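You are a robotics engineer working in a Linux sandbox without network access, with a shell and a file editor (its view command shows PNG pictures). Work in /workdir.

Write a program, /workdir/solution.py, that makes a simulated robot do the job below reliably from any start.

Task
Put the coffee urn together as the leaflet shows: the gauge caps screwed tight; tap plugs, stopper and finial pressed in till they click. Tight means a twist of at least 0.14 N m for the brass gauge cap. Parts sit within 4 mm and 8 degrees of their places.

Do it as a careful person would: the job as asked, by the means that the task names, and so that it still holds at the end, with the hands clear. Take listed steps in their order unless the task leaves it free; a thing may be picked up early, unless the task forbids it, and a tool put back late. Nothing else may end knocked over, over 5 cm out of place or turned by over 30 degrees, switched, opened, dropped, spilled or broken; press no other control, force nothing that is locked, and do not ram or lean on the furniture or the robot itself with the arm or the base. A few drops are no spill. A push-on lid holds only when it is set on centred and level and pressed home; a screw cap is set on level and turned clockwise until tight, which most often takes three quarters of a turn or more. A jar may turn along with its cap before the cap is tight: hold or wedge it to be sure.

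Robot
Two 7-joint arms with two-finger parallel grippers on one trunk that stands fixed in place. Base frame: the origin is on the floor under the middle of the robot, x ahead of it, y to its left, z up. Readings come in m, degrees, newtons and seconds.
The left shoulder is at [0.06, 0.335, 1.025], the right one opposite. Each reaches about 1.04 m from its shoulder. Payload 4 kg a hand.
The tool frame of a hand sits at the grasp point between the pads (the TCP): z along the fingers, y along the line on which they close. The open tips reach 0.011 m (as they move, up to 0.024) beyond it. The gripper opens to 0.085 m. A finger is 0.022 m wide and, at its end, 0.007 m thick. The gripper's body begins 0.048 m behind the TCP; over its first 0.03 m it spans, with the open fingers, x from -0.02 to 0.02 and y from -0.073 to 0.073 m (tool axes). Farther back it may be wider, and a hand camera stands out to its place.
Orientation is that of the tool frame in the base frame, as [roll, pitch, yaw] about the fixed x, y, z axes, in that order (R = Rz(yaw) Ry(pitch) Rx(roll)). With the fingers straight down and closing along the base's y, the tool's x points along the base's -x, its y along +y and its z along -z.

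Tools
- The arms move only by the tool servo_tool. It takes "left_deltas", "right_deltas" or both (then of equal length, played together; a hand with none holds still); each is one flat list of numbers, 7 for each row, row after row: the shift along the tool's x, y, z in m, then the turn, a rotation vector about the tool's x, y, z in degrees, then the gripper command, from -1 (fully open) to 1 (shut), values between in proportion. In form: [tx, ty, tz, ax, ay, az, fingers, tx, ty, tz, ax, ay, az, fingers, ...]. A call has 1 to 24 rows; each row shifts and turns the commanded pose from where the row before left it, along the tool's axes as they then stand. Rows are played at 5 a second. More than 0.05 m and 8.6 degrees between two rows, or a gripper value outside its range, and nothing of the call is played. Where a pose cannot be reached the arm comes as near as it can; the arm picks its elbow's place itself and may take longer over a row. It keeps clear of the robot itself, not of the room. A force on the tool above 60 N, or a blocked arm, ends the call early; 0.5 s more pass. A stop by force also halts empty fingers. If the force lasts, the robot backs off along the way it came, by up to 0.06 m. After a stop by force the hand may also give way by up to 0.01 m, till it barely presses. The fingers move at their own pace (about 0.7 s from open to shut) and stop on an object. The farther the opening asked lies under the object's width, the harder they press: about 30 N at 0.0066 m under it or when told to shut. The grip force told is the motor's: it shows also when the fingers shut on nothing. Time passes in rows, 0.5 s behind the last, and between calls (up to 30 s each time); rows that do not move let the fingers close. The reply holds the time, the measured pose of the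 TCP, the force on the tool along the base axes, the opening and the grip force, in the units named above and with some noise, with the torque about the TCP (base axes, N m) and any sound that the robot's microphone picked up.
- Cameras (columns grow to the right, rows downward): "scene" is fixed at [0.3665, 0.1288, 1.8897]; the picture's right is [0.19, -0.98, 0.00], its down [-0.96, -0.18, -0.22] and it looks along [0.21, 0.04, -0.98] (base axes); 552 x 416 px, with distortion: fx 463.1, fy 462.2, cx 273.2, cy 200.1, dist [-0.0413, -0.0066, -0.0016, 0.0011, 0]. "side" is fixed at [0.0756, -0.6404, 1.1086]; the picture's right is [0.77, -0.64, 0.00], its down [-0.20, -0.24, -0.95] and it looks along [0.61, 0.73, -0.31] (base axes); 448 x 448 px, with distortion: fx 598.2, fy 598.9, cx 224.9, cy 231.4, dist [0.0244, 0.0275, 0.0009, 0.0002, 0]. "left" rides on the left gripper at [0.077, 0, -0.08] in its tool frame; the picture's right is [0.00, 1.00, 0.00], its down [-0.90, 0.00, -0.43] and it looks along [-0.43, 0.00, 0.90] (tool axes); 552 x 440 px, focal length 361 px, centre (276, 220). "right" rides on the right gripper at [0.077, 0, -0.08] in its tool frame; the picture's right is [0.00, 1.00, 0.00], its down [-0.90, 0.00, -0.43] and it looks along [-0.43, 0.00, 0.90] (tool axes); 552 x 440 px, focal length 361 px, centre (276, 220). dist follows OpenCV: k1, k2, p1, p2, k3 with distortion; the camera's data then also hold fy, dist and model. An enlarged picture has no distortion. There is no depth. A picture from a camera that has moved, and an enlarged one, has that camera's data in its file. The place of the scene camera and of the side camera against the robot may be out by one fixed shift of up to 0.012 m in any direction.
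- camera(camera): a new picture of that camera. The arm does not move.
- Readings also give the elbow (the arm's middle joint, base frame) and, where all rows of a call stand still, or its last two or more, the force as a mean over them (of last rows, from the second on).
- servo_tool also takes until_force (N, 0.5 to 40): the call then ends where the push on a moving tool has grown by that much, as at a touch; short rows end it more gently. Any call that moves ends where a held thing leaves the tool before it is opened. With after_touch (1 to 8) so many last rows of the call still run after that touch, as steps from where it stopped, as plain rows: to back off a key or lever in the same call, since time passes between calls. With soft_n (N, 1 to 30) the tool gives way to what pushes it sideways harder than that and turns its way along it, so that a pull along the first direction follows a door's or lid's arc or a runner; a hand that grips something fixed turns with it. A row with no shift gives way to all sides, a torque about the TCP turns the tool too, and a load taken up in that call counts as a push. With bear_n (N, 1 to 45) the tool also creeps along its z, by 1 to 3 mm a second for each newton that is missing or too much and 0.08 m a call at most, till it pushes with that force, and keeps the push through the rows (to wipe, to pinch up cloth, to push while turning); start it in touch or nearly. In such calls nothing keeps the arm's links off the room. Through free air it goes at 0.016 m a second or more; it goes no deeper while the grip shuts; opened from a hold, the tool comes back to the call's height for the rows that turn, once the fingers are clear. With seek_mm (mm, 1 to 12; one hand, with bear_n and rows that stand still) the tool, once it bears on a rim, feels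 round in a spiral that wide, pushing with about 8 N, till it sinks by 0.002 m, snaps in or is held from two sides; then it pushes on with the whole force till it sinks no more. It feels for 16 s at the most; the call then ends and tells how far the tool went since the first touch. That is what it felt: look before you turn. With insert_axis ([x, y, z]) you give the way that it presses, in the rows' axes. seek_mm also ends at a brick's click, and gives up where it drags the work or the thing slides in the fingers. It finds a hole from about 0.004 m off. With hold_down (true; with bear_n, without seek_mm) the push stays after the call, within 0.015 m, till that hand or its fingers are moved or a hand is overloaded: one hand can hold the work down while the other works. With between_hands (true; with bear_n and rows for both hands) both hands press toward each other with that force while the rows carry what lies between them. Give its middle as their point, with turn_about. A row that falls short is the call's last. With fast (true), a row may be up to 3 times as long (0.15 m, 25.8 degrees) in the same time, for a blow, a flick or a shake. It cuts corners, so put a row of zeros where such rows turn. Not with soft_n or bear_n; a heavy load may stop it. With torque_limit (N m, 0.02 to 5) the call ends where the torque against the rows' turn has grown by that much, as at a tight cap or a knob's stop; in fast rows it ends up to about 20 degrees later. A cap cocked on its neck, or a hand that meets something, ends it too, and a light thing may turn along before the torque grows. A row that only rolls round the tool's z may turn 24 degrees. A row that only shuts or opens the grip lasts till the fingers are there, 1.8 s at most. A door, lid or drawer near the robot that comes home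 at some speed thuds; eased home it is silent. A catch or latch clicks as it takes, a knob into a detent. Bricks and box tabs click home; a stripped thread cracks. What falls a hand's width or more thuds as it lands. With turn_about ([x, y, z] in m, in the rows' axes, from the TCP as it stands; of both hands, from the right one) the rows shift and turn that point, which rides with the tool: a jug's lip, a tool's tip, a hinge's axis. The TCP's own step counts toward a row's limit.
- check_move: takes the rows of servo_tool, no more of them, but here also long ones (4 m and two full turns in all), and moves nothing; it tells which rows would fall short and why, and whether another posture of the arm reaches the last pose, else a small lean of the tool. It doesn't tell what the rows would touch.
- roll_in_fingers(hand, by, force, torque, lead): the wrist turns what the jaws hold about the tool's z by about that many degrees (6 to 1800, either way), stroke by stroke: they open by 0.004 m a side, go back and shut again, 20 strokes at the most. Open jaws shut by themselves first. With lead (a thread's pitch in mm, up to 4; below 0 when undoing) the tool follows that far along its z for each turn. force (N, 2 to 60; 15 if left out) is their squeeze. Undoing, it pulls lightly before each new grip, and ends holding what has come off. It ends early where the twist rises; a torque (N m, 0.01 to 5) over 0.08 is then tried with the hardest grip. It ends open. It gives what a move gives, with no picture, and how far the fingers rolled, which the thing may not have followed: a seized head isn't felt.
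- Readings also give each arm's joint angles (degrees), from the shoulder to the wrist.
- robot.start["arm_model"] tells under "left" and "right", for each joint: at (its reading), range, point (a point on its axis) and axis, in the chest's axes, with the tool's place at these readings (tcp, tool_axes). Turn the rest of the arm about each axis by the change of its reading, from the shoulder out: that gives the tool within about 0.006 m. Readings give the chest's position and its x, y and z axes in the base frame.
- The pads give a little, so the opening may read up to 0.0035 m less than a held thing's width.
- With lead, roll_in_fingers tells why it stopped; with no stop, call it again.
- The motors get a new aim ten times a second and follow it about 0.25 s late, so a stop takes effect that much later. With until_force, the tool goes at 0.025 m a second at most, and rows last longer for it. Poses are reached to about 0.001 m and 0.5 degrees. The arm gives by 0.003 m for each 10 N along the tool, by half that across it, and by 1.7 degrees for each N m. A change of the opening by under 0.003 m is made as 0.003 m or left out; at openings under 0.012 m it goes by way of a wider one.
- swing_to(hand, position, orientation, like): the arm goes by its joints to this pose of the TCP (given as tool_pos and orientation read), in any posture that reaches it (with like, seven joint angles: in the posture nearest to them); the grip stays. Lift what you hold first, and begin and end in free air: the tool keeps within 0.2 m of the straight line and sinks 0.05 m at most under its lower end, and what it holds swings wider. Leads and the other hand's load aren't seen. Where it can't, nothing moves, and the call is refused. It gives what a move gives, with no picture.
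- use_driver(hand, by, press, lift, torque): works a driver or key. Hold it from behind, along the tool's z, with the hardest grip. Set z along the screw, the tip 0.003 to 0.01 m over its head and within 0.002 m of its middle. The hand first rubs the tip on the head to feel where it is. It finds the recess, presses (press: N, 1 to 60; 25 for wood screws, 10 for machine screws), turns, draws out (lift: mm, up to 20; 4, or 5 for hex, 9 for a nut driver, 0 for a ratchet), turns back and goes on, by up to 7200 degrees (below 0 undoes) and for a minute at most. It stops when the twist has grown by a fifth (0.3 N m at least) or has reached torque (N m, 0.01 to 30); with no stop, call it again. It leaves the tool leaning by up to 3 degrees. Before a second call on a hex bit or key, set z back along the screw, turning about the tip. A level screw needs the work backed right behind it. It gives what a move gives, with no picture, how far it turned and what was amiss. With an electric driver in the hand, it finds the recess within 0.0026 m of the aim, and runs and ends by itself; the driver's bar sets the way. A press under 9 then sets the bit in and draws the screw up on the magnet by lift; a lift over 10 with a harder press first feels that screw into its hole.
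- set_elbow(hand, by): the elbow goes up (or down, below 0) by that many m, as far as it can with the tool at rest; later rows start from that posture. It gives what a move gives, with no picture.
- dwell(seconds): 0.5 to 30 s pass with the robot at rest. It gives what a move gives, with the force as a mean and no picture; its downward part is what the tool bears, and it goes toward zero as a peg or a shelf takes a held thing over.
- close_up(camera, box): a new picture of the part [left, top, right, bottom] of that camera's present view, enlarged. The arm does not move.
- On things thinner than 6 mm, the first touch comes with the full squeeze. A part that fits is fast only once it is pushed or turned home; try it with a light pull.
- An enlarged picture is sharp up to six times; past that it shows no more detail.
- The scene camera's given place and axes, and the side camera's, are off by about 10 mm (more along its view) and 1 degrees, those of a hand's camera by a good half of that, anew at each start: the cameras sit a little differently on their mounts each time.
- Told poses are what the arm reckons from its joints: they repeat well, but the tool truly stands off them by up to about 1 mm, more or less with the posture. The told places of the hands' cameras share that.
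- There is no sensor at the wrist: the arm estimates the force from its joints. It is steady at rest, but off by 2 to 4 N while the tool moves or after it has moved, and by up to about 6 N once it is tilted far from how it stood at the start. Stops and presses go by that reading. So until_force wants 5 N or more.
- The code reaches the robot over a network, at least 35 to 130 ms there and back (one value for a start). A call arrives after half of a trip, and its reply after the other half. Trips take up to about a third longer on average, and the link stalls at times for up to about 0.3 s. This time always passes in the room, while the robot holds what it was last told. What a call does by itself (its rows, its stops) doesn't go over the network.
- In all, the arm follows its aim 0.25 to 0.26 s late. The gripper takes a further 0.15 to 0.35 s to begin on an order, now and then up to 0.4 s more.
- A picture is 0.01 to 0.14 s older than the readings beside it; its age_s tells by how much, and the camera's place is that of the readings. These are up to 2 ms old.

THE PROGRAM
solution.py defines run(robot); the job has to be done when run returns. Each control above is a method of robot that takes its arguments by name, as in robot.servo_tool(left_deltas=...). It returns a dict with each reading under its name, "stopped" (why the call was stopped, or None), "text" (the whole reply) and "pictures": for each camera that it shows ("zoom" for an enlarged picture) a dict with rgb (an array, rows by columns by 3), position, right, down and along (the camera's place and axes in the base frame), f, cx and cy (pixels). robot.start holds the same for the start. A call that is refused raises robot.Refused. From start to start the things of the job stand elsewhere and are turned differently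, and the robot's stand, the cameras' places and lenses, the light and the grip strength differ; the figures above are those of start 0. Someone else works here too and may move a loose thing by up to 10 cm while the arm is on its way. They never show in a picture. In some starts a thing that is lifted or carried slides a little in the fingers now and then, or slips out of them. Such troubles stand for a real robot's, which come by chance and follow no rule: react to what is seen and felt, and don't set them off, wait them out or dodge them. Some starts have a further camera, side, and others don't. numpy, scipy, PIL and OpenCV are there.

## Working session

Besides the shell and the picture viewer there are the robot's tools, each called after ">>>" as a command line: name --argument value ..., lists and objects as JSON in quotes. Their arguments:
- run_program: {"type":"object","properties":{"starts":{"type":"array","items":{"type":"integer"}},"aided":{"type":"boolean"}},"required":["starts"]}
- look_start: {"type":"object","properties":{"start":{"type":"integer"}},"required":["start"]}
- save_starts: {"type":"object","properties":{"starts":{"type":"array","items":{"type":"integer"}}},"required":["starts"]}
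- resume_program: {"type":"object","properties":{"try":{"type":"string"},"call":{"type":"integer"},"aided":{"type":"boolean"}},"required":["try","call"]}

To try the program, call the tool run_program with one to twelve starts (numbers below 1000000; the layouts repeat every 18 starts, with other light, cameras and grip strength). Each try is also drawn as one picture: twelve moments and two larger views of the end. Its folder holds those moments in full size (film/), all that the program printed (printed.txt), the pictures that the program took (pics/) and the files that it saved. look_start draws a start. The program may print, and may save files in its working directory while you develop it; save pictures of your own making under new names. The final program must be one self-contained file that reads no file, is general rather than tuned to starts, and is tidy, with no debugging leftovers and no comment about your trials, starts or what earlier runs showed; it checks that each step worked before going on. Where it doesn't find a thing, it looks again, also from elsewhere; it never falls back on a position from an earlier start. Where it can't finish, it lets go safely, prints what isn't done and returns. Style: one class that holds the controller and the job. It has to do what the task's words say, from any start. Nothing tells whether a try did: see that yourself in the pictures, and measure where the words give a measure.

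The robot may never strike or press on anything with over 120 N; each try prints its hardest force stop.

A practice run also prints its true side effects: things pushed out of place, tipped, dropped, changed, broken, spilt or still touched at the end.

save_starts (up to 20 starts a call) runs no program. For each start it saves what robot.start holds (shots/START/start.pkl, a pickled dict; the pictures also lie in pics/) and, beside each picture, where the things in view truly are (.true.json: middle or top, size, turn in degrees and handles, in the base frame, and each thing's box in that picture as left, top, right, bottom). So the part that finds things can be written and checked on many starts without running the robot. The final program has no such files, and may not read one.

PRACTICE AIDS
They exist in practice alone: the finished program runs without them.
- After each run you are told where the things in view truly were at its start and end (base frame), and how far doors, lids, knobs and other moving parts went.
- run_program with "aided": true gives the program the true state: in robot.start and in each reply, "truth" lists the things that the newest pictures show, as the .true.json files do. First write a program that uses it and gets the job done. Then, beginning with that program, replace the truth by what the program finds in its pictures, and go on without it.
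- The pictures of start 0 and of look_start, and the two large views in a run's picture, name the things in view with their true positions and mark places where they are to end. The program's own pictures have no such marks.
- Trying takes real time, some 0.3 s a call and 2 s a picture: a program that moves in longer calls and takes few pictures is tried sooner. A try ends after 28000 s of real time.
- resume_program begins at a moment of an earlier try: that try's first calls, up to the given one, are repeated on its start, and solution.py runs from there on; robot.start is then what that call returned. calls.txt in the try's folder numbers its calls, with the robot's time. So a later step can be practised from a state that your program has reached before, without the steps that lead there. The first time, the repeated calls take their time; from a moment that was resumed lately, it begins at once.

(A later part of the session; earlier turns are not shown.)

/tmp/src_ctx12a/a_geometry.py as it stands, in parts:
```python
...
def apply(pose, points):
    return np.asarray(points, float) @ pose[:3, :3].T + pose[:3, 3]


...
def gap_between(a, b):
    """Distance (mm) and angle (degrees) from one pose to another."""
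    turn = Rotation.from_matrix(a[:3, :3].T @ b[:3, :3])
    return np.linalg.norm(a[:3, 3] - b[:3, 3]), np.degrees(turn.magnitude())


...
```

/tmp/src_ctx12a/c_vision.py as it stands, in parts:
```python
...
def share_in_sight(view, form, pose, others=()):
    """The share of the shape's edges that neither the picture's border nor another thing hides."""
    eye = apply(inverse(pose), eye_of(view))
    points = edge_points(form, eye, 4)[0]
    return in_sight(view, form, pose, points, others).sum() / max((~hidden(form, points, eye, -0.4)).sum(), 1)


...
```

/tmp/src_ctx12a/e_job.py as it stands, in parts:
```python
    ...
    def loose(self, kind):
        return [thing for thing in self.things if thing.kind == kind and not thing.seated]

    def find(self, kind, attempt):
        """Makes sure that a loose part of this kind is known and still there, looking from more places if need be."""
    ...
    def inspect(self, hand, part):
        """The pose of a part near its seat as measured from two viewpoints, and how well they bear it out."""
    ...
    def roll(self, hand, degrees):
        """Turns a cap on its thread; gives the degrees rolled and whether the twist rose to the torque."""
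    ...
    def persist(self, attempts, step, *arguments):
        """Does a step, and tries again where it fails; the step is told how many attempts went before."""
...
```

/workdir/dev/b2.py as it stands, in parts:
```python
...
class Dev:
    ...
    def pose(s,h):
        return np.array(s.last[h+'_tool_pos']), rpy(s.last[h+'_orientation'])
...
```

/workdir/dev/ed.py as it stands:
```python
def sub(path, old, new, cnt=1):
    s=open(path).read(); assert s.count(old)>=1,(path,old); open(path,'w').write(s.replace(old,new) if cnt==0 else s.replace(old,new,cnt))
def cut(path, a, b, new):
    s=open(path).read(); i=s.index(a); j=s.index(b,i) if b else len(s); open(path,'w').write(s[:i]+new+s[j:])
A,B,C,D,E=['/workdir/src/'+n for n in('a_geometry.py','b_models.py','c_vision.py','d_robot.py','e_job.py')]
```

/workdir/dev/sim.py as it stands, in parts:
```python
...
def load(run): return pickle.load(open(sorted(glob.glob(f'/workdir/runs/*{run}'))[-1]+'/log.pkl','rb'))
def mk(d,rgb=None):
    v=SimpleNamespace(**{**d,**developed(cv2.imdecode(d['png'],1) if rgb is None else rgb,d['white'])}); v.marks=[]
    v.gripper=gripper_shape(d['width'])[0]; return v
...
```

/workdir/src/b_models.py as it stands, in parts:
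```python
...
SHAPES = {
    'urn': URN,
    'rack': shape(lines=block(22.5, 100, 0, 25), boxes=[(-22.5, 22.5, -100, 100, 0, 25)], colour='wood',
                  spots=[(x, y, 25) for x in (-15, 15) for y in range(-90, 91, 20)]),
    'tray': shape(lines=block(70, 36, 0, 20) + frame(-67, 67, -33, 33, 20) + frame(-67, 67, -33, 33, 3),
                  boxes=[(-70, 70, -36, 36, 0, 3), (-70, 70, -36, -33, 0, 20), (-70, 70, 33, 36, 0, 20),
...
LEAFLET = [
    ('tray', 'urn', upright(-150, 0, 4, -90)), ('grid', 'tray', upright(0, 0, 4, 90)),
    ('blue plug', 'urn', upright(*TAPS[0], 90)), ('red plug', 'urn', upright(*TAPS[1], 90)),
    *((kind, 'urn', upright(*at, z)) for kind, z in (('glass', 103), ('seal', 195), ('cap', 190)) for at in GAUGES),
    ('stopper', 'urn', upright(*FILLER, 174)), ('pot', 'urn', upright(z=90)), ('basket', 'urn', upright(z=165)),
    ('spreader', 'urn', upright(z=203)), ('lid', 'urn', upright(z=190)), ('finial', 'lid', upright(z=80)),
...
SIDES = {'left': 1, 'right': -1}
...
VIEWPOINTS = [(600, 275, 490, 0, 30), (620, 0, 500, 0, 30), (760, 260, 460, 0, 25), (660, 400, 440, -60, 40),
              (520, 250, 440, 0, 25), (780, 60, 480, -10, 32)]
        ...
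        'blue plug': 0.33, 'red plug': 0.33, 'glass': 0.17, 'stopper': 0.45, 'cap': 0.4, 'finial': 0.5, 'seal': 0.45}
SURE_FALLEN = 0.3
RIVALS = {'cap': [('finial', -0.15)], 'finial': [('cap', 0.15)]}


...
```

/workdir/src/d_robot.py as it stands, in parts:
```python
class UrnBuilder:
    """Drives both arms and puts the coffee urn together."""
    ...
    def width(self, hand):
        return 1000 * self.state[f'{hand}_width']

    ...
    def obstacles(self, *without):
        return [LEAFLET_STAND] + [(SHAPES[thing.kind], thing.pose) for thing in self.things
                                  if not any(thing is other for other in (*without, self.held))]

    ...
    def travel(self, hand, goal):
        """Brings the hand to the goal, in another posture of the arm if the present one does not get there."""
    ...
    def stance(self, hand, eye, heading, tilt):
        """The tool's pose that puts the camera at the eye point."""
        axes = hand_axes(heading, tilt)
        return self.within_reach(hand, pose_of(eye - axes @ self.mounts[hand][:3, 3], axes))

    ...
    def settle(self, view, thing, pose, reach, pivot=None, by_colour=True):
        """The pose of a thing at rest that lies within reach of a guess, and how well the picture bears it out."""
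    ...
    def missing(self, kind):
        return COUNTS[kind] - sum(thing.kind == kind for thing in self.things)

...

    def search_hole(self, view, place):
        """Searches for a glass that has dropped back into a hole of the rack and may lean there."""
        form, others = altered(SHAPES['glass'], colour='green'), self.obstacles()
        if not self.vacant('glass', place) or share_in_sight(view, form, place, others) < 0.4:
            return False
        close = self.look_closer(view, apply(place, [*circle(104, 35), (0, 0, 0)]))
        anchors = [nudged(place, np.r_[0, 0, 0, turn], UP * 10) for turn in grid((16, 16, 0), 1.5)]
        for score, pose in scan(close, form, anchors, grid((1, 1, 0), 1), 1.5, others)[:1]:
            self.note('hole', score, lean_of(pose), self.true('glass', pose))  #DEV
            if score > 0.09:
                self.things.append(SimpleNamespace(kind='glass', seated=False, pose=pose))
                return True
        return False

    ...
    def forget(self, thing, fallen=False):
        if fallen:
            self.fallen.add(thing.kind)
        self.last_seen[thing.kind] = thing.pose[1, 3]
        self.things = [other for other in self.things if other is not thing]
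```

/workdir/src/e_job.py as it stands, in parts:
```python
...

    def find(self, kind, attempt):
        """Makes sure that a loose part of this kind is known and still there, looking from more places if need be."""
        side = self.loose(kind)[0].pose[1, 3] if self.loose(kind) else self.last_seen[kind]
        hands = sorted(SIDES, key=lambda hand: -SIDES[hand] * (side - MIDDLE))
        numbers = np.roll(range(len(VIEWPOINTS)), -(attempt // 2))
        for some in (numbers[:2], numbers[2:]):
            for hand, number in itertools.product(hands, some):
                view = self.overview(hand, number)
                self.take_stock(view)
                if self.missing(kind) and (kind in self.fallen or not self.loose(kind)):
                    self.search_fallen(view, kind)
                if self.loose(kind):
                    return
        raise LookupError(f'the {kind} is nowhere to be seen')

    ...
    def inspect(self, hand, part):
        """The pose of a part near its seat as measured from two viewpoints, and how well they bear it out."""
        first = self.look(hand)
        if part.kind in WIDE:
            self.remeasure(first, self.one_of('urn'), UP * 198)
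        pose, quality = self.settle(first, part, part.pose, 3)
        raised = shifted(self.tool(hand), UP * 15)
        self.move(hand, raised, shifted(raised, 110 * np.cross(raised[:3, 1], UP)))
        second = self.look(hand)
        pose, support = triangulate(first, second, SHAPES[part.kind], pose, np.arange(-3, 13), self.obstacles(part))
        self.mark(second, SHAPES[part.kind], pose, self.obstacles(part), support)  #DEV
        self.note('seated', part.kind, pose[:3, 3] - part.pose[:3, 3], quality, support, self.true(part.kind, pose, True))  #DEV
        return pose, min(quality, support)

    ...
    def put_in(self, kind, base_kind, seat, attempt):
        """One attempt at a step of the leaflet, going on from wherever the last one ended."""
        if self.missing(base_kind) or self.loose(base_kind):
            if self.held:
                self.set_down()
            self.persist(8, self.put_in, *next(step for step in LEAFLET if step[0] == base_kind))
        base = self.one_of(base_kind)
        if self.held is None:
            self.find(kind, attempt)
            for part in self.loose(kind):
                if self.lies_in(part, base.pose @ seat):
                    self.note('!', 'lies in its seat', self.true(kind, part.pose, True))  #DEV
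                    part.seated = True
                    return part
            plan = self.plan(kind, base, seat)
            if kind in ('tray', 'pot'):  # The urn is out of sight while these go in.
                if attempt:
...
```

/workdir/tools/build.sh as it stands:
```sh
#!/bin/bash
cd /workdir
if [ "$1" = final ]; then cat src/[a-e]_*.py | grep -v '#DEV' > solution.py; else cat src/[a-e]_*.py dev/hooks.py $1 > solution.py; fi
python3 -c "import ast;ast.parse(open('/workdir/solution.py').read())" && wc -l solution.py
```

View /workdir/v/a.png

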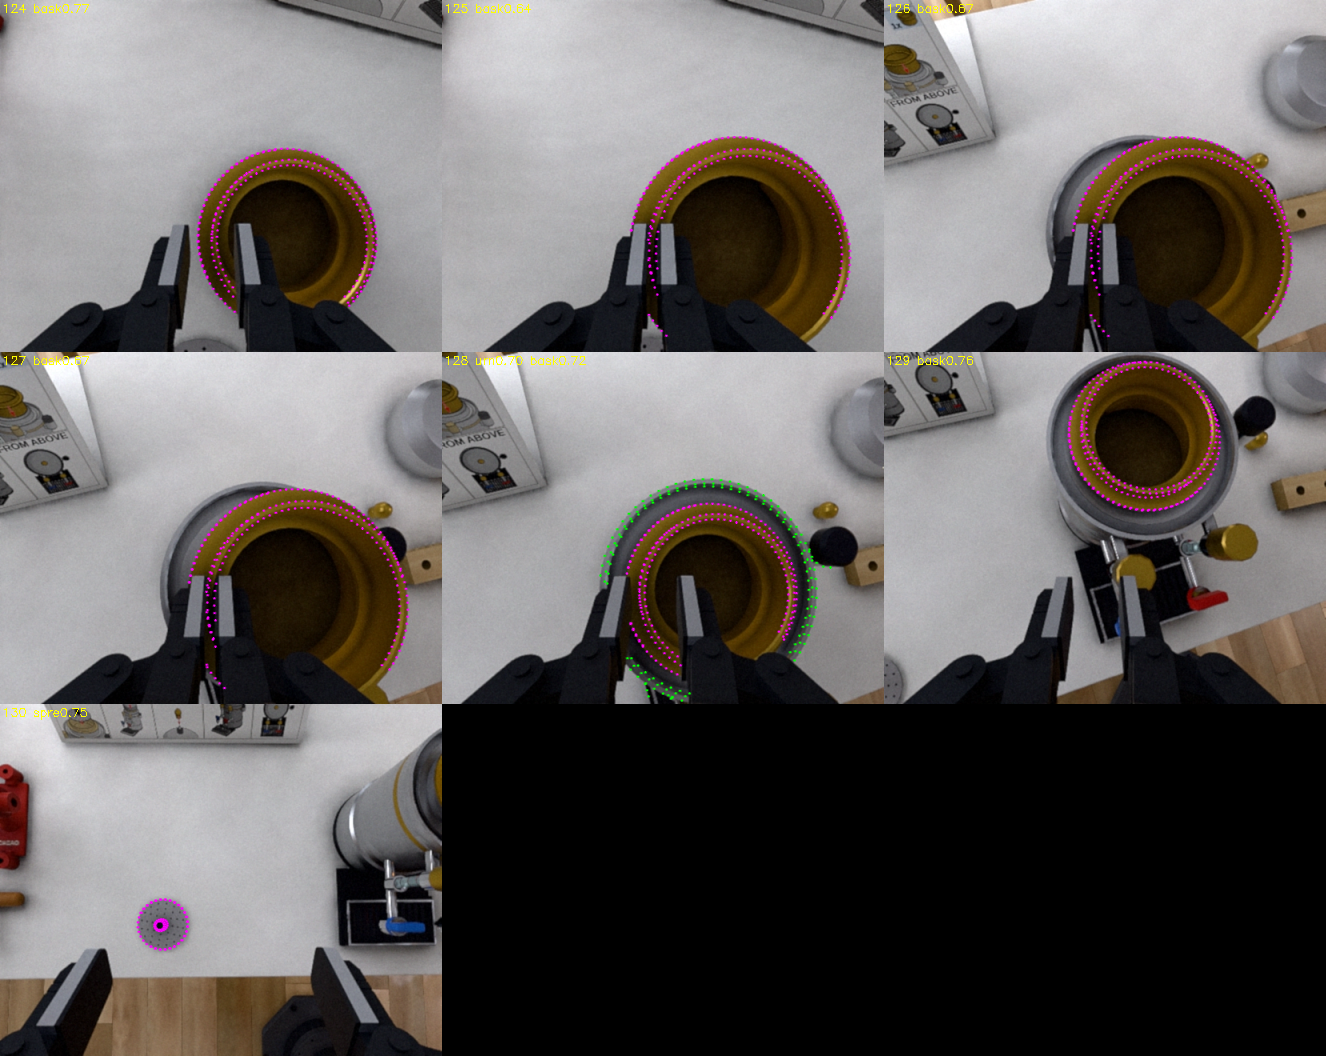

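```bash
cd /workdir && for d in runs/05[3-9]_* runs/06*; do python3 tools/s.py $(basename $d) 2>/dev/null | grep -E "^p[0-9]+ (basket|pot) " | cut -c1-150 | sed "s/^/$(basename $d) /"; done | awk '{print}' | grep -E "basket|slid" | sed -E 's/ g0\.[0-9]+//g; s/ B0\.[0-9]+//g; s/ b0\.[0-9]+//' | head -90; cat dev/sim.py | head -60
```

```text
053_start123 p123 basket l c1 T30 h-0.2 S[0.2 -0.4 -0.2] 0.77 0.77
053_start124 p113 basket l c1 T30t2 h1.7[0.3 -0.7 -2.4] S[0.7 -0.5 -1.2] 0.76 0.77
053_start125 p172 basket l c1 T30t2 h-0.8 S[0 -1.2 -1.0] 0.74 0.77
055_start123 p116 basket l c1 T30 h-0.1 S[0.3 -0.3 -1.9] 0.77 0.76
055_start125 p110 pot l c4 T30 <slid [-5.8 15.3 -8.8] 7.23> h-1.3 S[0 -0.7 -1.9] 0.64 0.66
055_start125 p117 basket l c1 T30 <slid [-0.8 4.1 -2.7] 3.42> h-1.1 S[-0.2 -0.5 -1.8] 0.74 0.76
055_start127 p113 pot l c6 T30 <slid [0.5 -0.4 -2.0] 0.60> h-0.7 S[-0.3 0.7 -1.4] 0.65 0.62
055_start127 p120 basket l c1 T30 h-0.3 S[0.3 -0.1 -0.2] 0.75 0.74
055_start128 p163 basket l c0 T30 h-1.4 S[0.1 0.8 -1.0] 0.76 0.72
056_start130 p106 pot l c4 T30t6 <slid [-3.1 8.7 -6.1] 4.12>t6 <slid [-3.5 12.8 -2.2] 6.15> h92.8[-3.6 -2.1 0.6]t3 SEEK h3.1t2 SEEK S[-0.7 
056_start130 p113 basket l c1 T30t2 h0.5 S[0.4 -0.3 -0.9] 0.76 0.75
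056_start131 p122 basket l c1 T30t2 h0.2 S[-1.6 1.3 0] 0.77 0.74
056_start132 p118 basket l c1 T30t4 <slid [-0.6 -5.3 -3.3] 4.47> h-0.3 S[-0.1 -0.1 0.1] 0.74 0.78
056_start133 p116 basket l c1 T30 h0.9 S[0.6 0.3 0.5] 0.75 0.74
057_start129 p128 basket l c1 T30 h-0.3 S[0.6 0.8 0.1] 0.68 0.72
057_start134 p170 basket l c1 T30 h-0.4 S[-0.6 0.4 0] 0.79 0.76
057_start136 p177 basket l c1 T30t5 <slid [-1.3 5.9 -3.9] 5.06> h0.4 S[-0.2 -0.1 0.9] 0.76 0.81
057_start137 p124 pot l c4 T30 <slid [-2.2 0.4 0.9] 0.71>t2 h93.8t2 SEEK h73.2[-1.0 -4.0 1.8]t8 SEEKt2 h92.9t3 SEEK h44.3t2 SEEK h2.0
057_start137 p132 basket l c1 T30t4 <slid [-3.2 -4.7 -2.9] 3.54> h0.1 S[0 0.2 -0.1] 0.73 0.77
058_start138 p127 basket l c1 T30 h0.3 S[-0.2 -0.6 -0.1] 0.75 0.76
058_start139 p130 basket l c1 T30 h-0.3 S[-0.1 0 0.1] 0.73 0.76
058_start140 p120 basket l c1 T30 <slid [-1.3 -5.8 -3.5] 4.45> h-0.1 S[-0.4 -0.8 -0.1] 0.76 0.76
058_start141 p120 basket l c1 T30 <slid [-0.7 -1.8 -0.8] 0.83> h0.1 S[-0.1 -1.0 0] 0.74 0.73
058_start142 p143 pot l c4 T30 <slid [0.1 0.3 -2.7] 0.12> h88.9 SEEK h-0.7 S[0.7 1.2 0.3] 0.66 0.62
058_start142 p150 basket l c1 T30 <slid [0.5 0.7 2.3] 1.60> h0.7 S[-0.7 0.2 0] 0.74 0.74
059_start143 p119 basket l c1 T30 h0.7 S[-0.1 -1.0 0] 0.74 0.73
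059_start144 p117 basket l c1 T30 h0.5 S[0.3 0 -0.1] 0.80 0.78
059_start145 p132 basket l c1 T30 h0.7 S[-0.1 0.9 -0.1] 0.76 0.75
059_start146 p146 pot l c4 T30 <slid [-1.1 -0.3 -3.8] 0.40> h-0.6 S[0.1 -1.2 -0.8] 0.65 0.63
059_start146 p153 basket l c1 T30 h0.4 S[1.0 0.7 -0.1] 0.76 0.77
059_start147 p129 basket l c1 T30 <slid [-0.6 3.9 -2.9] 3.25> h-0.1 S[0.7 1.1 0.1] 0.74 0.74
059_start148 p132 basket l c1 T30 h0.2 S[0.2 1.1 -0.2] 0.77 0.77
060_start149 p116 pot l c4 T30 <slid [0.8 -0.8 -1.7] 0.55> h-1.1 S[-0.3 0.7 -0.7] 0.67 0.63
060_start149 p123 basket l c1 T30 h0.3 S[0.6 -1.5 0] 0.76 0.76
060_start151 p120 basket l c1 T30 h0.5 S[-0.9 -1.5 -1.0] 0.75 0.73
060_start152 p116 basket l c1 T30 <slid [-0.1 -3.3 -1.8] 2.38> h-0.2 S[0.4 -0.3 0.1] 0.75 0.78
060_start154 p125 basket l c1 T30 h-0.0 S[0.4 0.7 0.1] 0.74 0.74
060_start163 p111 pot l c5 T30 <slid [0.2 -1.3 -2.0] 0.87> h-1.9 S[-0.5 0.8 -0.1] 0.67 0.66
060_start163 p118 basket l c1 T30 h0.0 S[-0.6 0.1 -0.1] 0.78 0.75
061_start155 p124 basket l c1 T30 <slid [-0.4 5.7 -4.0] 5.36> h0.3 S[0.6 3.0 -0.1] 0.72 0.76 !! Trying again: the basket does not sit
061_start156 p123 basket l c1 T30 <slid [0.3 -0.8 1.8] 1.65> h0.3 S[-0.1 0.7 -0.2] 0.77 0.76
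061_start157 p121 basket l c1 T30 <slid [0.6 -3.8 -3.7] 3.00> h-0.1 S[-0.6 -1.1 0.1] 0.76 0.76
061_start158 p125 basket l c1 T30 h0.1 S[-0.2 0.1 -0.1] 0.77 0.76
061_start159 p122 basket l c1 T30 <slid [0.8 -2.4 -0.6] 1.40> h2.4 S[-0.4 0.5 0.1] 0.73 0.76
061_start160 p131 basket l c1 T30 <slid [1.3 -0.4 1.5] 1.41> h0.2 S[-0.1 -0.7 0] 0.77 0.75
061_start161 p109 pot l c4 T30 <slid [0.2 -0.7 -1.9] 0.73> h-1.1 S[0.5 0.6 0.3] 0.65 0.62
061_start161 p116 basket l c1 T30 <slid [0.1 -1.0 -2.8] 1.35> h0.5 S[-0.3 -0.5 0.2] 0.75 0.75
"""Offline replay of the fallen-part search on logged overview pictures."""
import pickle,glob,sys,time
exec(''.join(open(f).read() for f in sorted(glob.glob('/workdir/src/[a-e]_*.py')))+open('/workdir/dev/hooks.py').read())
def load(run): return pickle.load(open(sorted(glob.glob(f'/workdir/runs/*{run}'))[-1]+'/log.pkl','rb'))
def mk(d,rgb=None):
    v=SimpleNamespace(**{**d,**developed(cv2.imdecode(d['png'],1) if rgb is None else rgb,d['white'])}); v.marks=[]
    v.gripper=gripper_shape(d['width'])[0]; return v
class Sim(UrnBuilder):
    def __init__(s,ds,kind):
        s.ds=[]
        for d in ds:
            if d['f']<400 and d['width']>80 and d['tool'][2,3]>1030 and all(np.linalg.norm(d['tool'][:3,3]-e['tool'][:3,3])>20 for e in s.ds): s.ds.append(d)
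        d=s.ds[0]; s.things=[t for t in d['things'] if t.kind!=kind or t.seated]; s.table=d['table']; s.held=None; s.truth=s.ds[-1]['truth']; s.fallen={kind}; s.awkward=[]; s.last_seen={}; s.closes=[]
        s.mounts={d['hand']:d['mount'] for d in s.ds}
    def viewpoints(s,hand): return [d['tool'] for d in s.ds if d['hand']==hand]
    def look_from(s,hand,pose): s.cur=[d for d in s.ds if d['tool'] is pose][0]; s.truth=s.cur['truth']; return mk(s.cur)
    def look(s,hand,box):
        d=s.cur; k=552/(box[2]-box[0]); M=np.array([[k,0,(-box[0]+.5)*k-.5],[0,k,(-box[1]+.5)*k-.5]])
        v=mk({**d,'f':d['f']*k,'centre':(d['centre']-box[:2])*k},cv2.warpAffine(cv2.imdecode(d['png'],1),M,(552,440),flags=cv2.INTER_CUBIC)); s.closes.append(v); return v
def show(views,name='/workdir/v/a.png',c=4,sc=.6):
    ims=[]
    for v in views:
        im=cv2.resize(v.rgb[...,::-1],None,fx=sc,fy=sc,interpolation=cv2.INTER_AREA)
        for k,p,q,px in v.marks[-1:]:
            for u in px*sc-.5: cv2.circle(im,(int(u[0]*16),int(u[1]*16)),10,(255,0,255),-1,cv2.LINE_AA,4)
            cv2.putText(im,f'{k} {q:.2f}',(2,12),0,.4,(0,255,255))
        ims.append(im)
    ims+=[ims[0]*0]*(-len(ims)%c); cv2.imwrite(name,np.vstack([np.hstack(ims[i:i+c]) for i in range(0,len(ims),c)]))
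```

```bash
cd /workdir && cat dev/hooks.py | head -60; nproc
```

```text
# ---- development hooks
import pickle, time, contextlib, traceback
np.set_printoptions(precision=2, suppress=True, linewidth=200)
NAMES={'pot':'inner coffee pot','basket':'brass filter basket','spreader':'water spreader','lid':'domed urn lid','tray':'urn drip tray','grid':'black drip grid','glass':'gauge glass','seal':'orange gauge seal','finial':'brass finial','cap':'brass gauge cap','blue plug':'blue tap plug','red plug':'red tap plug','stopper':'black filler stopper'}
HALF={'pot':60,'basket':30.5,'spreader':13,'lid':45,'tray':10,'grid':14,'glass':52,'seal':4.5,'finial':18.5,'cap':14,'blue plug':21,'red plug':21,'stopper':14}
def _fmt(x):
    if isinstance(x,(float,np.floating)): return f'{x:.2f}'
    if isinstance(x,np.ndarray): return '['+' '.join(f'{v:.1f}' for v in x.ravel())+']'
    if isinstance(x,(list,tuple)): return '('+' '.join(_fmt(v) for v in x)+')'
    return str(x)
def _note(self,*a): print('  ',*[_fmt(x) for x in a],flush=True)
def _trace(self,hand,goal,r,tag=''):
    T=self.tool(hand); e=''
    if goal is not None: e='e'+_fmt(T[:3,3]-goal[:3,3])+_fmt(Rotation.from_matrix(T[:3,:3]@goal[:3,:3].T).as_rotvec(degrees=True))
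    extra=[l[:150] for l in r['text'].split('\n') if l.strip() and not l.startswith(('left_','right_','chest','t:')) and 'joints allow' not in l]
    print(f"#{self.n} t={r['t']:.0f} {hand[0]}{tag} {_fmt(T[:3,3])} {e} F{_fmt(np.array(r[hand+'_wrist_force']))} w={self.width(hand):.1f} g={r[hand+'_gripper_force']} j={np.round(r[hand+'_joint angles']).astype(int).tolist()} {extra or ''}".replace(', ',','),flush=True)
def _keep(self,view):
    view.index=len(self.views); view.marks=[]; view.truth=self.truth; view.width=self.width(view.hand); view.n=self.n; view.white=self.whites[view.hand]; view.things=[altered(t) for t in self.things]; view.table=self.table; self.views.append(SimpleNamespace(**{k:v for k,v in vars(view).items() if k not in('tone','smooth','fields','hues')})); print(f'   pic {view.index} #{self.n}')
def _mark(self,view,form,pose,others,q):
    view.marks.append(([k for k,f in [*SHAPES.items(),*FALLEN_SHAPES.items()] if f is form][0],pose,q,pixels(view,pose,outline(view,form,pose,6*pixel_size(view,pose),others)[0]).astype(np.float32)))
def _true(self,kind,pose,rel=False):
    c=[t for t in self.truth or [] if t['name']==NAMES.get(kind)]
    if not c: return ''
    mid=apply(pose,(0,0,HALF[kind])); t=min(c,key=lambda t:np.linalg.norm(np.array(t['centre'])*1000-mid)); p=np.array(t['centre'])*1000
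    return f"| true-est {_fmt(p-mid)} tilt {abs(round(t['tilt']-lean_of(pose))) if lean_of(pose)>20 else min(t['tilt'],180-t['tilt']) if kind in REVERSIBLE else t['tilt']}"+(f" at {_fmt(p-(717,110,720))} z {_fmt(np.array(t['foot_top_z'])*1000-720)} yaw {t['yaw']}" if rel else '')
_call=UrnBuilder.call
CAP=[1500]
def _call2(self,control,**k):
    if time.time()-self.began>CAP[0]: raise KeyboardInterrupt('time cap')
    t=time.time(); r=_call(self,control,**k); self.n+=1
    s=self.spent.setdefault(control,[0,0]); s[0]+=1; s[1]+=time.time()-t
    if r.get('truth'): self.truth=r['truth']
    return r
UrnBuilder.note=_note; UrnBuilder.trace=_trace; UrnBuilder.keep=_keep; UrnBuilder.mark=_mark; UrnBuilder.true=_true; UrnBuilder.call=_call2
def run(robot):
    b=UrnBuilder(robot); b.views=[]; b.began=time.time(); b.n=0; b.spent={}; b.truth=robot.start.get('truth'); t=time.time()
    with open('out.txt','w') as f, contextlib.redirect_stdout(f):
        try: b.build()
        except (Exception,KeyboardInterrupt): print(traceback.format_exc())
        print('spent',{k:(v[0],round(v[1])) for k,v in b.spent.items()},round(time.time()-t),'cpu',round(time.process_time()))
        pickle.dump([{**{k:v for k,v in vars(v).items() if k not in('tone','smooth','fields','hues','gripper','rgb')},'png':cv2.imencode('.png',v.rgb)[1]} for v in b.views],open('log.pkl','wb'))
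    print(*[l[:200] for l in open('out.txt').read().split('\n') if l and not l.startswith(('#','  '))][-12:],sep='\n')
2
```

```bash
cd /workdir && cat > dev/o1.py <<'EOF'
"""Seat hypothesis: qualities on empty seats and on filled seats."""
exec(open('/workdir/dev/sim.py').read())
import collections
res=collections.defaultdict(list)
for run in sys.argv[1:]:
    ds=load(run)
    for d in ds:
        if d['f']>400: continue
        things=d['things']; urn=next((t for t in things if t.kind=='urn'),None)
        if urn is None or d['width']<14: continue
        eye=(d['tool']@d['mount'])[:3,3]
        if np.linalg.norm(eye-apply(urn.pose,(-50,0,170)))>380: continue
        # skip views with a held part
        seated=[t for t in things if t.seated and t.kind!='urn']; n=len(seated)
        if len(d['marks']) and any(m[0]!='urn' for m in d['marks']) and not any(t.kind==d['marks'][-1][0] for t in seated[-20:]): continue
        if any(hasattr(t,'in_hand') and not t.seated for t in things): continue
        s=UrnBuilder.__new__(UrnBuilder); s.held=None; s.table=d['table']; s.truth=None
        v=None
        for idx,label in ((n-1,'full'),(n,'empty')):
            if not 2<=idx<len(LEAFLET): continue
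            kind,base,seat=LEAFLET[idx]
            b=next(t for t in things if t.kind==base); pose=b.pose@seat
            s.things=[t for t in things if not (t.kind==kind and t.seated and gap_between(t.pose,pose)[0]<10)]
            v=v or mk(d)
            sh=share_in_sight(v,SHAPES[kind],pose,s.obstacles())
            if sh<0.2: continue
            th=SimpleNamespace(kind=kind,seated=False,pose=pose)
            p,q=s.settle(v,th,pose,4)
            res[kind,label].append((round(q,2),round(sh,2)))
for k in sorted(res):
    a=np.array(res[k]); print(k,len(a),'q',np.percentile(a[:,0],[0,10,50,90,100]),'share',np.percentile(a[:,1],[0,50,100]))
EOF
time python3 dev/o1.py 061_start156 061_start157 061_start158 061_start159 061_start160 061_start161 060_start149 060_start151 060_start152 059_start143 059_start144 059_start145
```

```text
('basket', 'empty') 24 q [0.03 0.03 0.04 0.05 0.05] share [0.69 0.77 0.81]
('basket', 'full') 24 q [0.72 0.73 0.76 0.78 0.8 ] share [0.75 0.8  0.96]
('blue plug', 'empty') 11 q [0.02 0.02 0.03 0.31 0.32] share [0.28 0.48 0.55]
('blue plug', 'full') 24 q [0.51 0.56 0.65 0.7  0.71] share [0.75 0.88 1.  ]
('cap', 'empty') 40 q [0.01 0.01 0.02 0.03 0.03] share [0.41 1.   1.  ]
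('cap', 'full') 72 q [0.62 0.68 0.71 0.75 0.79] share [0.84 1.   1.  ]
('finial', 'empty') 24 q [0.01 0.01 0.03 0.05 0.05] share [0.8 1.  1. ]
('finial', 'full') 24 q [0.54 0.59 0.74 0.85 0.86] share [1. 1. 1.]
('glass', 'empty') 37 q [0.01 0.01 0.08 0.18 0.25] share [0.25 0.45 0.89]
('glass', 'full') 49 q [0.23 0.27 0.47 0.64 0.68] share [0.57 0.63 1.  ]
('lid', 'empty') 24 q [0.11 0.11 0.16 0.23 0.4 ] share [0.39 0.7  0.83]
('lid', 'full') 24 q [0.53 0.59 0.64 0.69 0.74] share [0.68 0.86 1.  ]
('pot', 'empty') 36 q [0.25 0.26 0.3  0.32 0.33] share [0.27 0.91 0.94]
('pot', 'full') 24 q [0.61 0.62 0.65 0.67 0.69] share [0.74 0.8  0.85]
('red plug', 'empty') 24 q [0.01 0.02 0.02 0.03 0.04] share [0.5  0.73 0.95]
('red plug', 'full') 24 q [0.53 0.55 0.64 0.69 0.71] share [0.75 0.88 1.  ]
('seal', 'empty') 38 q [0.   0.02 0.05 0.06 0.06] share [0.5  0.79 0.9 ]
('seal', 'full') 48 q [0.71 0.74 0.79 0.82 0.85] share [0.76 0.81 0.94]
('spreader', 'empty') 23 q [0.04 0.05 0.08 0.11 0.13] share [0.21 0.31 0.31]
('spreader', 'full') 23 q [0.43 0.47 0.56 0.74 0.79] share [0.25 0.3  0.3 ]
('stopper', 'empty') 30 q [0.01 0.02 0.03 0.04 0.14] share [0.31 0.68 0.96]
('stopper', 'full') 36 q [0.57 0.59 0.68 0.77 0.79] share [0.9  0.92 1.  ]
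real	1m39.555s
user	1m37.934s
sys	0m0.823s
```

```bash
cd /workdir && ls -t dev tools; cat dev/drop.py; grep -l "resume\|pkl" dev/*.py | head -30
```

```text
dev:
o1.py
n8.py
n7.py
n6.py
n5.py
ff2.py
hooks.py
n4.py
ff3.py
ff1.py
gr2.py
cf1.py
gl1.py
gr1.py
n3.py
n2.py
q2.py
q1.py
n1.py
g5.py
g4.py
ed.py
g3.py
lg.py
sim.py
g2.py
g1.py
f3.py
f2.py
f1.py
drop.py
r1.py
y1.py
x2.py
x1.py
c6.py
c5.py
c4.py
c3.py
c2.py
c1.py
h3.py
h2.py
h1.py
x0.py
d1.py
off.py
p3.py
p2.py
p1.py
cal3.pkl
u3.py
cal2.pkl
u2.py
cal.pkl
u1.py
s1.py
m6.py
m5.py
m4.py
b2.py
m3.py
m2.py
truth0.pkl
m1.py
e4.py
base.py
cams0.pkl
t7.py
urn2.pkl
t6.py
t5.py
e3.py
urn1.pkl
t4.py
urn0.pkl
t3.py
geo.py
t2.py
t1.py
ba.py
mount2.py
mount.py
e2.py
e1.py

tools:
lint.py
a.sh
s.py
o.sh
pv.py
build.sh
last.sh
lp.py
mont.py

# ---- forced drops
import random
DROPS={}
FUSE=(3,22)
_call3=UrnBuilder.call
def _call4(self,control,**k):
    part=self.held
    if control=='servo_tool' and part is not None and DROPS.get(part.kind) and 'until_force' not in k and 'bear_n' not in k:
        h=part.hand; key=h+'_deltas'
        if key in k:
            rows=np.array(k[key]).reshape(-1,7)
            if not hasattr(part,'fuse'): part.fuse=self.rng.randint(*FUSE)
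            if np.abs(rows[:,:3]).max()>1e-4:
                if part.fuse<len(rows):
                    DROPS[part.kind]-=1; i=part.fuse; del part.fuse
                    rows=rows[:i+3].copy(); rows[max(i-1,0):,6]=1-(max(self.width(h),part.grip.width)+4)/42.5
                    rows=np.r_[rows,[[0]*6+[rows[-1,6]]]]
                    _call3(self,control,**{key:rows[:24].ravel().tolist()})
                    r=_call3(self,control,**{key:[0.]*6+[1-self.fingers[h]/42.5]})
                    self.note('!','forced drop',part.kind,self.tool(h)[:3,3])
                    return {**r,'stopped':'the held thing left the tool'}
                part.fuse-=len(rows)
    return _call3(self,control,**k)
UrnBuilder.call=_call4
_init=UrnBuilder.__init__
def _init2(self,robot):
    _init(self,robot); self.rng=random.Random(int(abs(robot.start['left_tool_pos'][0]*1e5)+np.asarray(robot.start['pictures']['left']['rgb']).sum()))
UrnBuilder.__init__=_init2
_persist=UrnBuilder.persist
def _persist2(self,attempts,step,*a):
    try: return _persist(self,attempts,step,*a)
    except Exception as e:
        if step.__name__!='put_in' or not isinstance(e,(RuntimeError,LookupError)) or isinstance(e,(KeyError,IndexError)): raise
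        print('GAVE UP',a[0],e)
        for t in self.truth:
            if t['name']==NAMES[a[0]]: print('TRUE',t['name'],t['centre'],t['tilt'],t['yaw'])
        if self.held: self.withdraw(self.held.hand,0)
        self.held=None
        self.skip=True
        return SimpleNamespace(kind='none')
UrnBuilder.persist=_persist2
_tighten=UrnBuilder.tighten
UrnBuilder.tighten=lambda self,cap,attempt: None
dev/b2.py
dev/base.py
dev/c5.py
dev/c6.py
dev/cf1.py
dev/d1.py
dev/f2.py
dev/f3.py
dev/ff2.py
dev/g1.py
dev/g2.py
dev/g4.py
dev/g5.py
dev/gl1.py
dev/gr1.py
dev/gr2.py
dev/hooks.py
dev/lg.py
dev/m2.py
dev/m3.py
dev/mount.py
dev/mount2.py
dev/n1.py
dev/n7.py
dev/off.py
dev/p1.py
dev/p2.py
dev/p3.py
dev/q1.py
dev/q2.py
```

```bash
cd /workdir && cat > /tmp/e2.py <<'EOF'
exec(open('/workdir/dev/ed.py').read())
sub(B, "SURE_FALLEN = 0.3\n", "SURE_FALLEN = 0.3\nSURE_IN_SEAT = 0.42\n")
sub(D, '''    def search_hole(self, view, place):
''', '''    def search_seat(self, hand, kind, seat):
        """Searches for a part that has dropped into its seat, or stands close by it."""
        self.fingers[hand] = 85.0
        self.travel(hand, self.stance(hand, (*seat[:2, 3], self.table + 470), 0, 35))
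        part = SimpleNamespace(kind=kind, seated=False, pose=seat)
        self.things.append(part)
        part.pose, quality = self.inspect(hand, part)
        if quality < SURE_IN_SEAT:
            self.forget(part)

    def search_hole(self, view, place):
''')
sub(E, '''    def find(self, kind, attempt):
''', '''    def find(self, kind, seat, attempt):
''')
sub(E, '''        numbers = np.roll(range(len(VIEWPOINTS)), -(attempt // 2))
''', '''        if kind in self.fallen and self.missing(kind) and abs(self.last_seen[kind] - seat[1, 3]) < 100:
            self.search_seat(hands[0], kind, seat)
            if any(gap_between(part.pose, seat)[0] < 15 for part in self.loose(kind)):
                return
        numbers = np.roll(range(len(VIEWPOINTS)), -(attempt // 2))
''')
sub(E, "self.find(kind, attempt)", "self.find(kind, base.pose @ seat, attempt)")
sub(E, "pose, quality = self.settle(first, part, part.pose, 3)", "pose, quality = self.settle(first, part, part.pose, 4)")
EOF
python3 /tmp/e2.py
cat > tools/resume.py <<'EOF'
"""python3 tools/resume.py RUN CALL [steps done] [kind lost] -> /tmp/r.py, a hook that restores the program's knowledge."""
import sys,pickle,base64,numpy as np
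from types import SimpleNamespace
run,n=sys.argv[1],int(sys.argv[2])
ds=pickle.load(open(f'/workdir/runs/{run}/log.pkl','rb'))
d=[x for x in ds if x['n']>=n][0]
things=[SimpleNamespace(kind=t.kind,seated=t.seated,pose=t.pose) for t in d['things']]
done=int(sys.argv[3]) if len(sys.argv)>3 else sum(t.seated for t in things)-1
st=dict(things=things,table=d['table'],mounts={x['hand']:x['mount'] for x in ds if x['n']<=d['n']},whites={x['hand']:x['white'] for x in ds},done=done,lost=sys.argv[4:] )
print([(t.kind,t.seated) for t in things],done)
open('/tmp/r.py','w').write(f'''
import base64
ST=pickle.loads(base64.b64decode({base64.b64encode(pickle.dumps(st))!r}))
def _assemble(self,steps):
    self.things,self.table,self.mounts,self.whites=ST['things'],ST['table'],ST['mounts'],ST['whites']
    del steps[:ST['done']]
    if ST['lost']:
        self.fallen.add(ST['lost'][0]); self.last_seen[ST['lost'][0]]=float(ST['lost'][1])
        del steps[int(ST['lost'][2]):]
    for h in SIDES: self.fingers[h]=self.width(h)
    while steps:
        self.awkward=[]
        part=self.persist(20,self.put_in,*steps[0])
        if part.kind=='cap':
            part.rolled=0; self.persist(3,self.tighten,part)
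        steps.pop(0)
UrnBuilder.assemble=_assemble
''')
EOF
python3 tools/resume.py 061_start155 439 12 basket 113 4; tools/build.sh /tmp/r.py; sed -n 433,441p runs/061_start155/calls.txt | cut -c1-150
sed -i 's/if not 2<=idx/if not 0<=idx<2 and 2<=idx/' dev/o1.py; sed -i 's/if not 0<=idx<2 and 2<=idx<len(LEAFLET): continue/if not 0<=idx<2: continue/' dev/o1.py; python3 dev/o1.py 061_start156 061_start157 061_start158 061_start159 061_start160 061_start161
```

```text
[('urn', True), ('grid', True), ('pot', True), ('spreader', False), ('tray', True), ('lid', False), ('rack', False), ('blue plug', True), ('red plug', True), ('glass', True), ('glass', True), ('stopper', True), ('cap', True), ('cap', True), ('finial', False), ('seal', True), ('seal', True)] 12
1985 solution.py
433 757.5 s servo_tool
434 759.5 s servo_tool
435 759.5 s camera
436 761.7 s servo_tool
437 761.8 s camera
438 762.5 s check_move
439 764.6 s servo_tool
440 764.7 s camera
441 765.1 s close_up
('grid', 'empty') 6 q [0.18 0.19 0.22 0.28 0.31] share [0.84 0.84 0.85]
('grid', 'full') 6 q [0.26 0.33 0.44 0.59 0.64] share [0.46 0.48 0.49]
('tray', 'empty') 64 q [0.02 0.03 0.08 0.11 0.2 ] share [0.6  0.81 0.92]
('tray', 'full') 6 q [0.71 0.71 0.71 0.74 0.75] share [0.88 0.89 0.89]
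```

>>> resume_program --try "061_start155" --call 437

```text
start 155: the program crashed; ended at 762 s after 0 calls; force stops 0; side effects: none; picture: runs/062_start155/film.png
truly, at the start (base frame, m): inner coffee pot middle [0.774, 0.278, 0.78], turned -87.0 degrees; brass filter basket middle [0.699, 0.459, 0.75], turned -83.0 degrees; water spreader middle [0.566, 0.482, 0.733], turned -101.0 degrees; domed urn lid middle [0.831, -0.251, 0.765], turned -114.0 degrees; urn drip tray middle [0.544, 0.32, 0.73], turned -79.0 degrees; black drip grid middle [0.651, 0.293, 0.734], turned -90.0 degrees; gauge glass middle [0.648, -0.155, 0.777], turned -94.0 degrees; orange gauge seal middle [0.553, -0.051, 0.724], turned -108.0 degrees; gauge glass middle [0.644, -0.202, 0.777], turned -94.0 degrees; orange gauge seal middle [0.553, -0.098, 0.724], turned -72.0 degrees; brass finial middle [0.738, -0.122, 0.738], turned -57.0 degrees; brass gauge cap middle [0.645, -0.064, 0.734], turned -103.0 degrees; blue tap plug middle [0.641, -0.252, 0.748], turned -94.0 degrees; brass gauge cap middle [0.563, -0.153, 0.734], turned -120.0 degrees; red tap plug middle [0.636, -0.307, 0.748], turned -94.0 degrees; black filler stopper middle [0.537, -0.267, 0.734], turned -51.0 degrees
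truly, at the end (base frame, m): inner coffee pot middle [0.716, 0.11, 0.87], turned -102.0 degrees; brass filter basket middle [0.717, 0.113, 0.915], turned -114.0 degrees; water spreader middle [0.566, 0.482, 0.733], turned -101.0 degrees; domed urn lid middle [0.831, -0.251, 0.765], turned -114.0 degrees; urn drip tray middle [0.566, 0.11, 0.734], turned -90.0 degrees; black drip grid middle [0.567, 0.109, 0.742], turned -90.0 degrees; gauge glass middle [0.622, 0.07, 0.875], turned -76.0 degrees; orange gauge seal middle [0.623, 0.15, 0.919], turned -105.0 degrees; gauge glass middle [0.624, 0.15, 0.875], turned -59.0 degrees; orange gauge seal middle [0.623, 0.07, 0.919], turned -46.0 degrees; brass finial middle [0.738, -0.122, 0.738], turned -57.0 degrees; brass gauge cap middle [0.623, 0.07, 0.92], turned -104.0 degrees; blue tap plug middle [0.567, 0.15, 0.831], turned -90.0 degrees; brass gauge cap middle [0.623, 0.15, 0.92], turned -90.0 degrees; red tap plug middle [0.567, 0.07, 0.831], turned -91.0 degrees; black filler stopper middle [0.717, 0.011, 0.908], turned 54.0 degrees
Traceback (most recent call last):
  File "solution.py", line 1962, in run
    b=UrnBuilder(robot); b.views=[]; b.began=time.time(); b.n=0; b.spent={}; b.truth=robot.start.get('truth'); t=time.time()
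  File "solution.py", line 872, in __init__
    self.mounts = {hand: inverse(self.tool(hand)) @ self.told_camera(robot.start['pictures'][hand])
                                                                     ~~~~~~~~~~~~~~~~~~~~~~~^^^^^^
KeyError: 'right'
```

```bash
cd /workdir && python3 - <<'EOF'
s=open('tools/resume.py').read()
s=s.replace("UrnBuilder.assemble=_assemble\n","""UrnBuilder.assemble=_assemble
_init0=UrnBuilder.__init__
def _init1(self,robot):
    fake=dict(position=[0,0,0],right=[1,0,0],down=[0,1,0],along=[0,0,1])
    robot.start['pictures']=dict(left=fake,right=fake)
    _init0(self,robot)
UrnBuilder.__init__=_init1
""")
open('tools/resume.py','w').write(s)
EOF
python3 tools/resume.py 061_start155 439 12 basket 113 4; tools/build.sh /tmp/r.py
```

```text
[('urn', True), ('grid', True), ('pot', True), ('spreader', False), ('tray', True), ('lid', False), ('rack', False), ('blue plug', True), ('red plug', True), ('glass', True), ('glass', True), ('stopper', True), ('cap', True), ('cap', True), ('finial', False), ('seal', True), ('seal', True)] 12
1991 solution.py
```

>>> resume_program --try "061_start155" --call 437

```text
start 155: the program ran to its end; ended at 898 s after 112 calls; force stops 0; side effects: none; picture: runs/063_start155/film.png
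truly, at the start (base frame, m): inner coffee pot middle [0.774, 0.278, 0.78], turned -87.0 degrees; brass filter basket middle [0.699, 0.459, 0.75], turned -83.0 degrees; water spreader middle [0.566, 0.482, 0.733], turned -101.0 degrees; domed urn lid middle [0.831, -0.251, 0.765], turned -114.0 degrees; urn drip tray middle [0.544, 0.32, 0.73], turned -79.0 degrees; black drip grid middle [0.651, 0.293, 0.734], turned -90.0 degrees; gauge glass middle [0.648, -0.155, 0.777], turned -94.0 degrees; orange gauge seal middle [0.553, -0.051, 0.724], turned -108.0 degrees; gauge glass middle [0.644, -0.202, 0.777], turned -94.0 degrees; orange gauge seal middle [0.553, -0.098, 0.724], turned -72.0 degrees; brass finial middle [0.738, -0.122, 0.738], turned -57.0 degrees; brass gauge cap middle [0.645, -0.064, 0.734], turned -103.0 degrees; blue tap plug middle [0.641, -0.252, 0.748], turned -94.0 degrees; brass gauge cap middle [0.563, -0.153, 0.734], turned -120.0 degrees; red tap plug middle [0.636, -0.307, 0.748], turned -94.0 degrees; black filler stopper middle [0.537, -0.267, 0.734], turned -51.0 degrees
truly, at the end (base frame, m): inner coffee pot middle [0.717, 0.111, 0.87], turned -102.0 degrees; brass filter basket middle [0.717, 0.111, 0.915], turned -114.0 degrees; water spreader middle [0.717, 0.11, 0.936], turned -131.0 degrees; domed urn lid middle [0.716, 0.11, 0.955], turned -85.0 degrees; urn drip tray middle [0.566, 0.11, 0.734], turned -90.0 degrees; black drip grid middle [0.567, 0.109, 0.742], turned -90.0 degrees; gauge glass middle [0.622, 0.07, 0.875], turned -76.0 degrees; gauge glass middle [0.624, 0.15, 0.875], turned -59.0 degrees; brass finial middle [0.716, 0.11, 1.009], turned -43.0 degrees; brass gauge cap middle [0.623, 0.07, 0.92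], turned -104.0 degrees; blue tap plug middle [0.567, 0.15, 0.831], turned -90.0 degrees; brass gauge cap middle [0.623, 0.15, 0.92], turned -90.0 degrees; red tap plug middle [0.567, 0.07, 0.831], turned -91.0 degrees; black filler stopper middle [0.717, 0.011, 0.908], turned 54.0 degrees; gauge glass rest middle [0.642, -0.23, 0.732], turned -94.0 degrees
The coffee urn is put together.
spent {'check_move': (12, 3), 'servo_tool': (68, 51), 'camera': (29, 12), 'swing_to': (3, 1)} 80 cpu 14
```

```bash
cd /workdir && python3 tools/s.py 063_start155; grep -v "^#" runs/063_start155/out.txt | head -30; python3 tools/pv.py 063_start155 0:9 c=3 s=0.7
```

```text
063_start155 B0.64 S[0.7 3.5 1.0] 0.77 0.77
p2 basket l c1 T30 b0.71 g0.66 g0.63 <slid [0.1 2.6 -3.1] 2.50> g0.66 h-0.6 B0.73 S[0.5 0.8 0.2] 0.73 0.77
p9 spreader l c8 T20 b0.67 g0.68 g0.68 B0.73 g0.72 B0.75 h1.3 B0.76 S[0.2 -0.1 1.0] 0.46 0.68
p16 lid r c1 T35 b0.49 g0.58 g0.61 g0.60 h0.6 S[-0.4 0 1.9] 0.66 0.67
p23 finial r c1 T35 b0.73 g0.74 g0.55 B0.61 g0.64 B0.58 h1.5 *snap S[-0.5 -0.6 0.8] 0.80 0.62 !! The coffee urn is put together.
   pic 0 #3
   base urn [-0.0 0.3 0.0] -0.49 0.64
   pic 1 #5
   seated basket [0.7 3.5 1.0] 0.77 0.77 
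   pick basket left 1.24 20.50 -15.37 150.00
   pic 2 #8
   before [0.0 -0.2 -0.8] 0.71 
   pic 3 #13
   grip 0.66 
   place 0.78 -15.00
   pic 4 #16
   grip 0.63 
   slid [0.1 2.6 -3.1] 2.50
   pic 5 #18
   grip 0.66 
   height -0.64 
   pic 6 #25
   base urn [0.2 -0.3 -0.0] -0.30 0.73
   pic 7 #27
   seated basket [0.5 0.8 0.2] 0.73 0.77 
   pic 8 #30
   pick spreader left 7.71 31 15.00 160.00
   pic 9 #33
   before [0.6 -0.6 0.5] 0.67 
   pic 10 #38
   grip 0.68 
   place 7.02 -15.00
   pic 11 #42
   grip 0.68 
   base urn [0.3 0.1 0.2] -0.24 0.73
```

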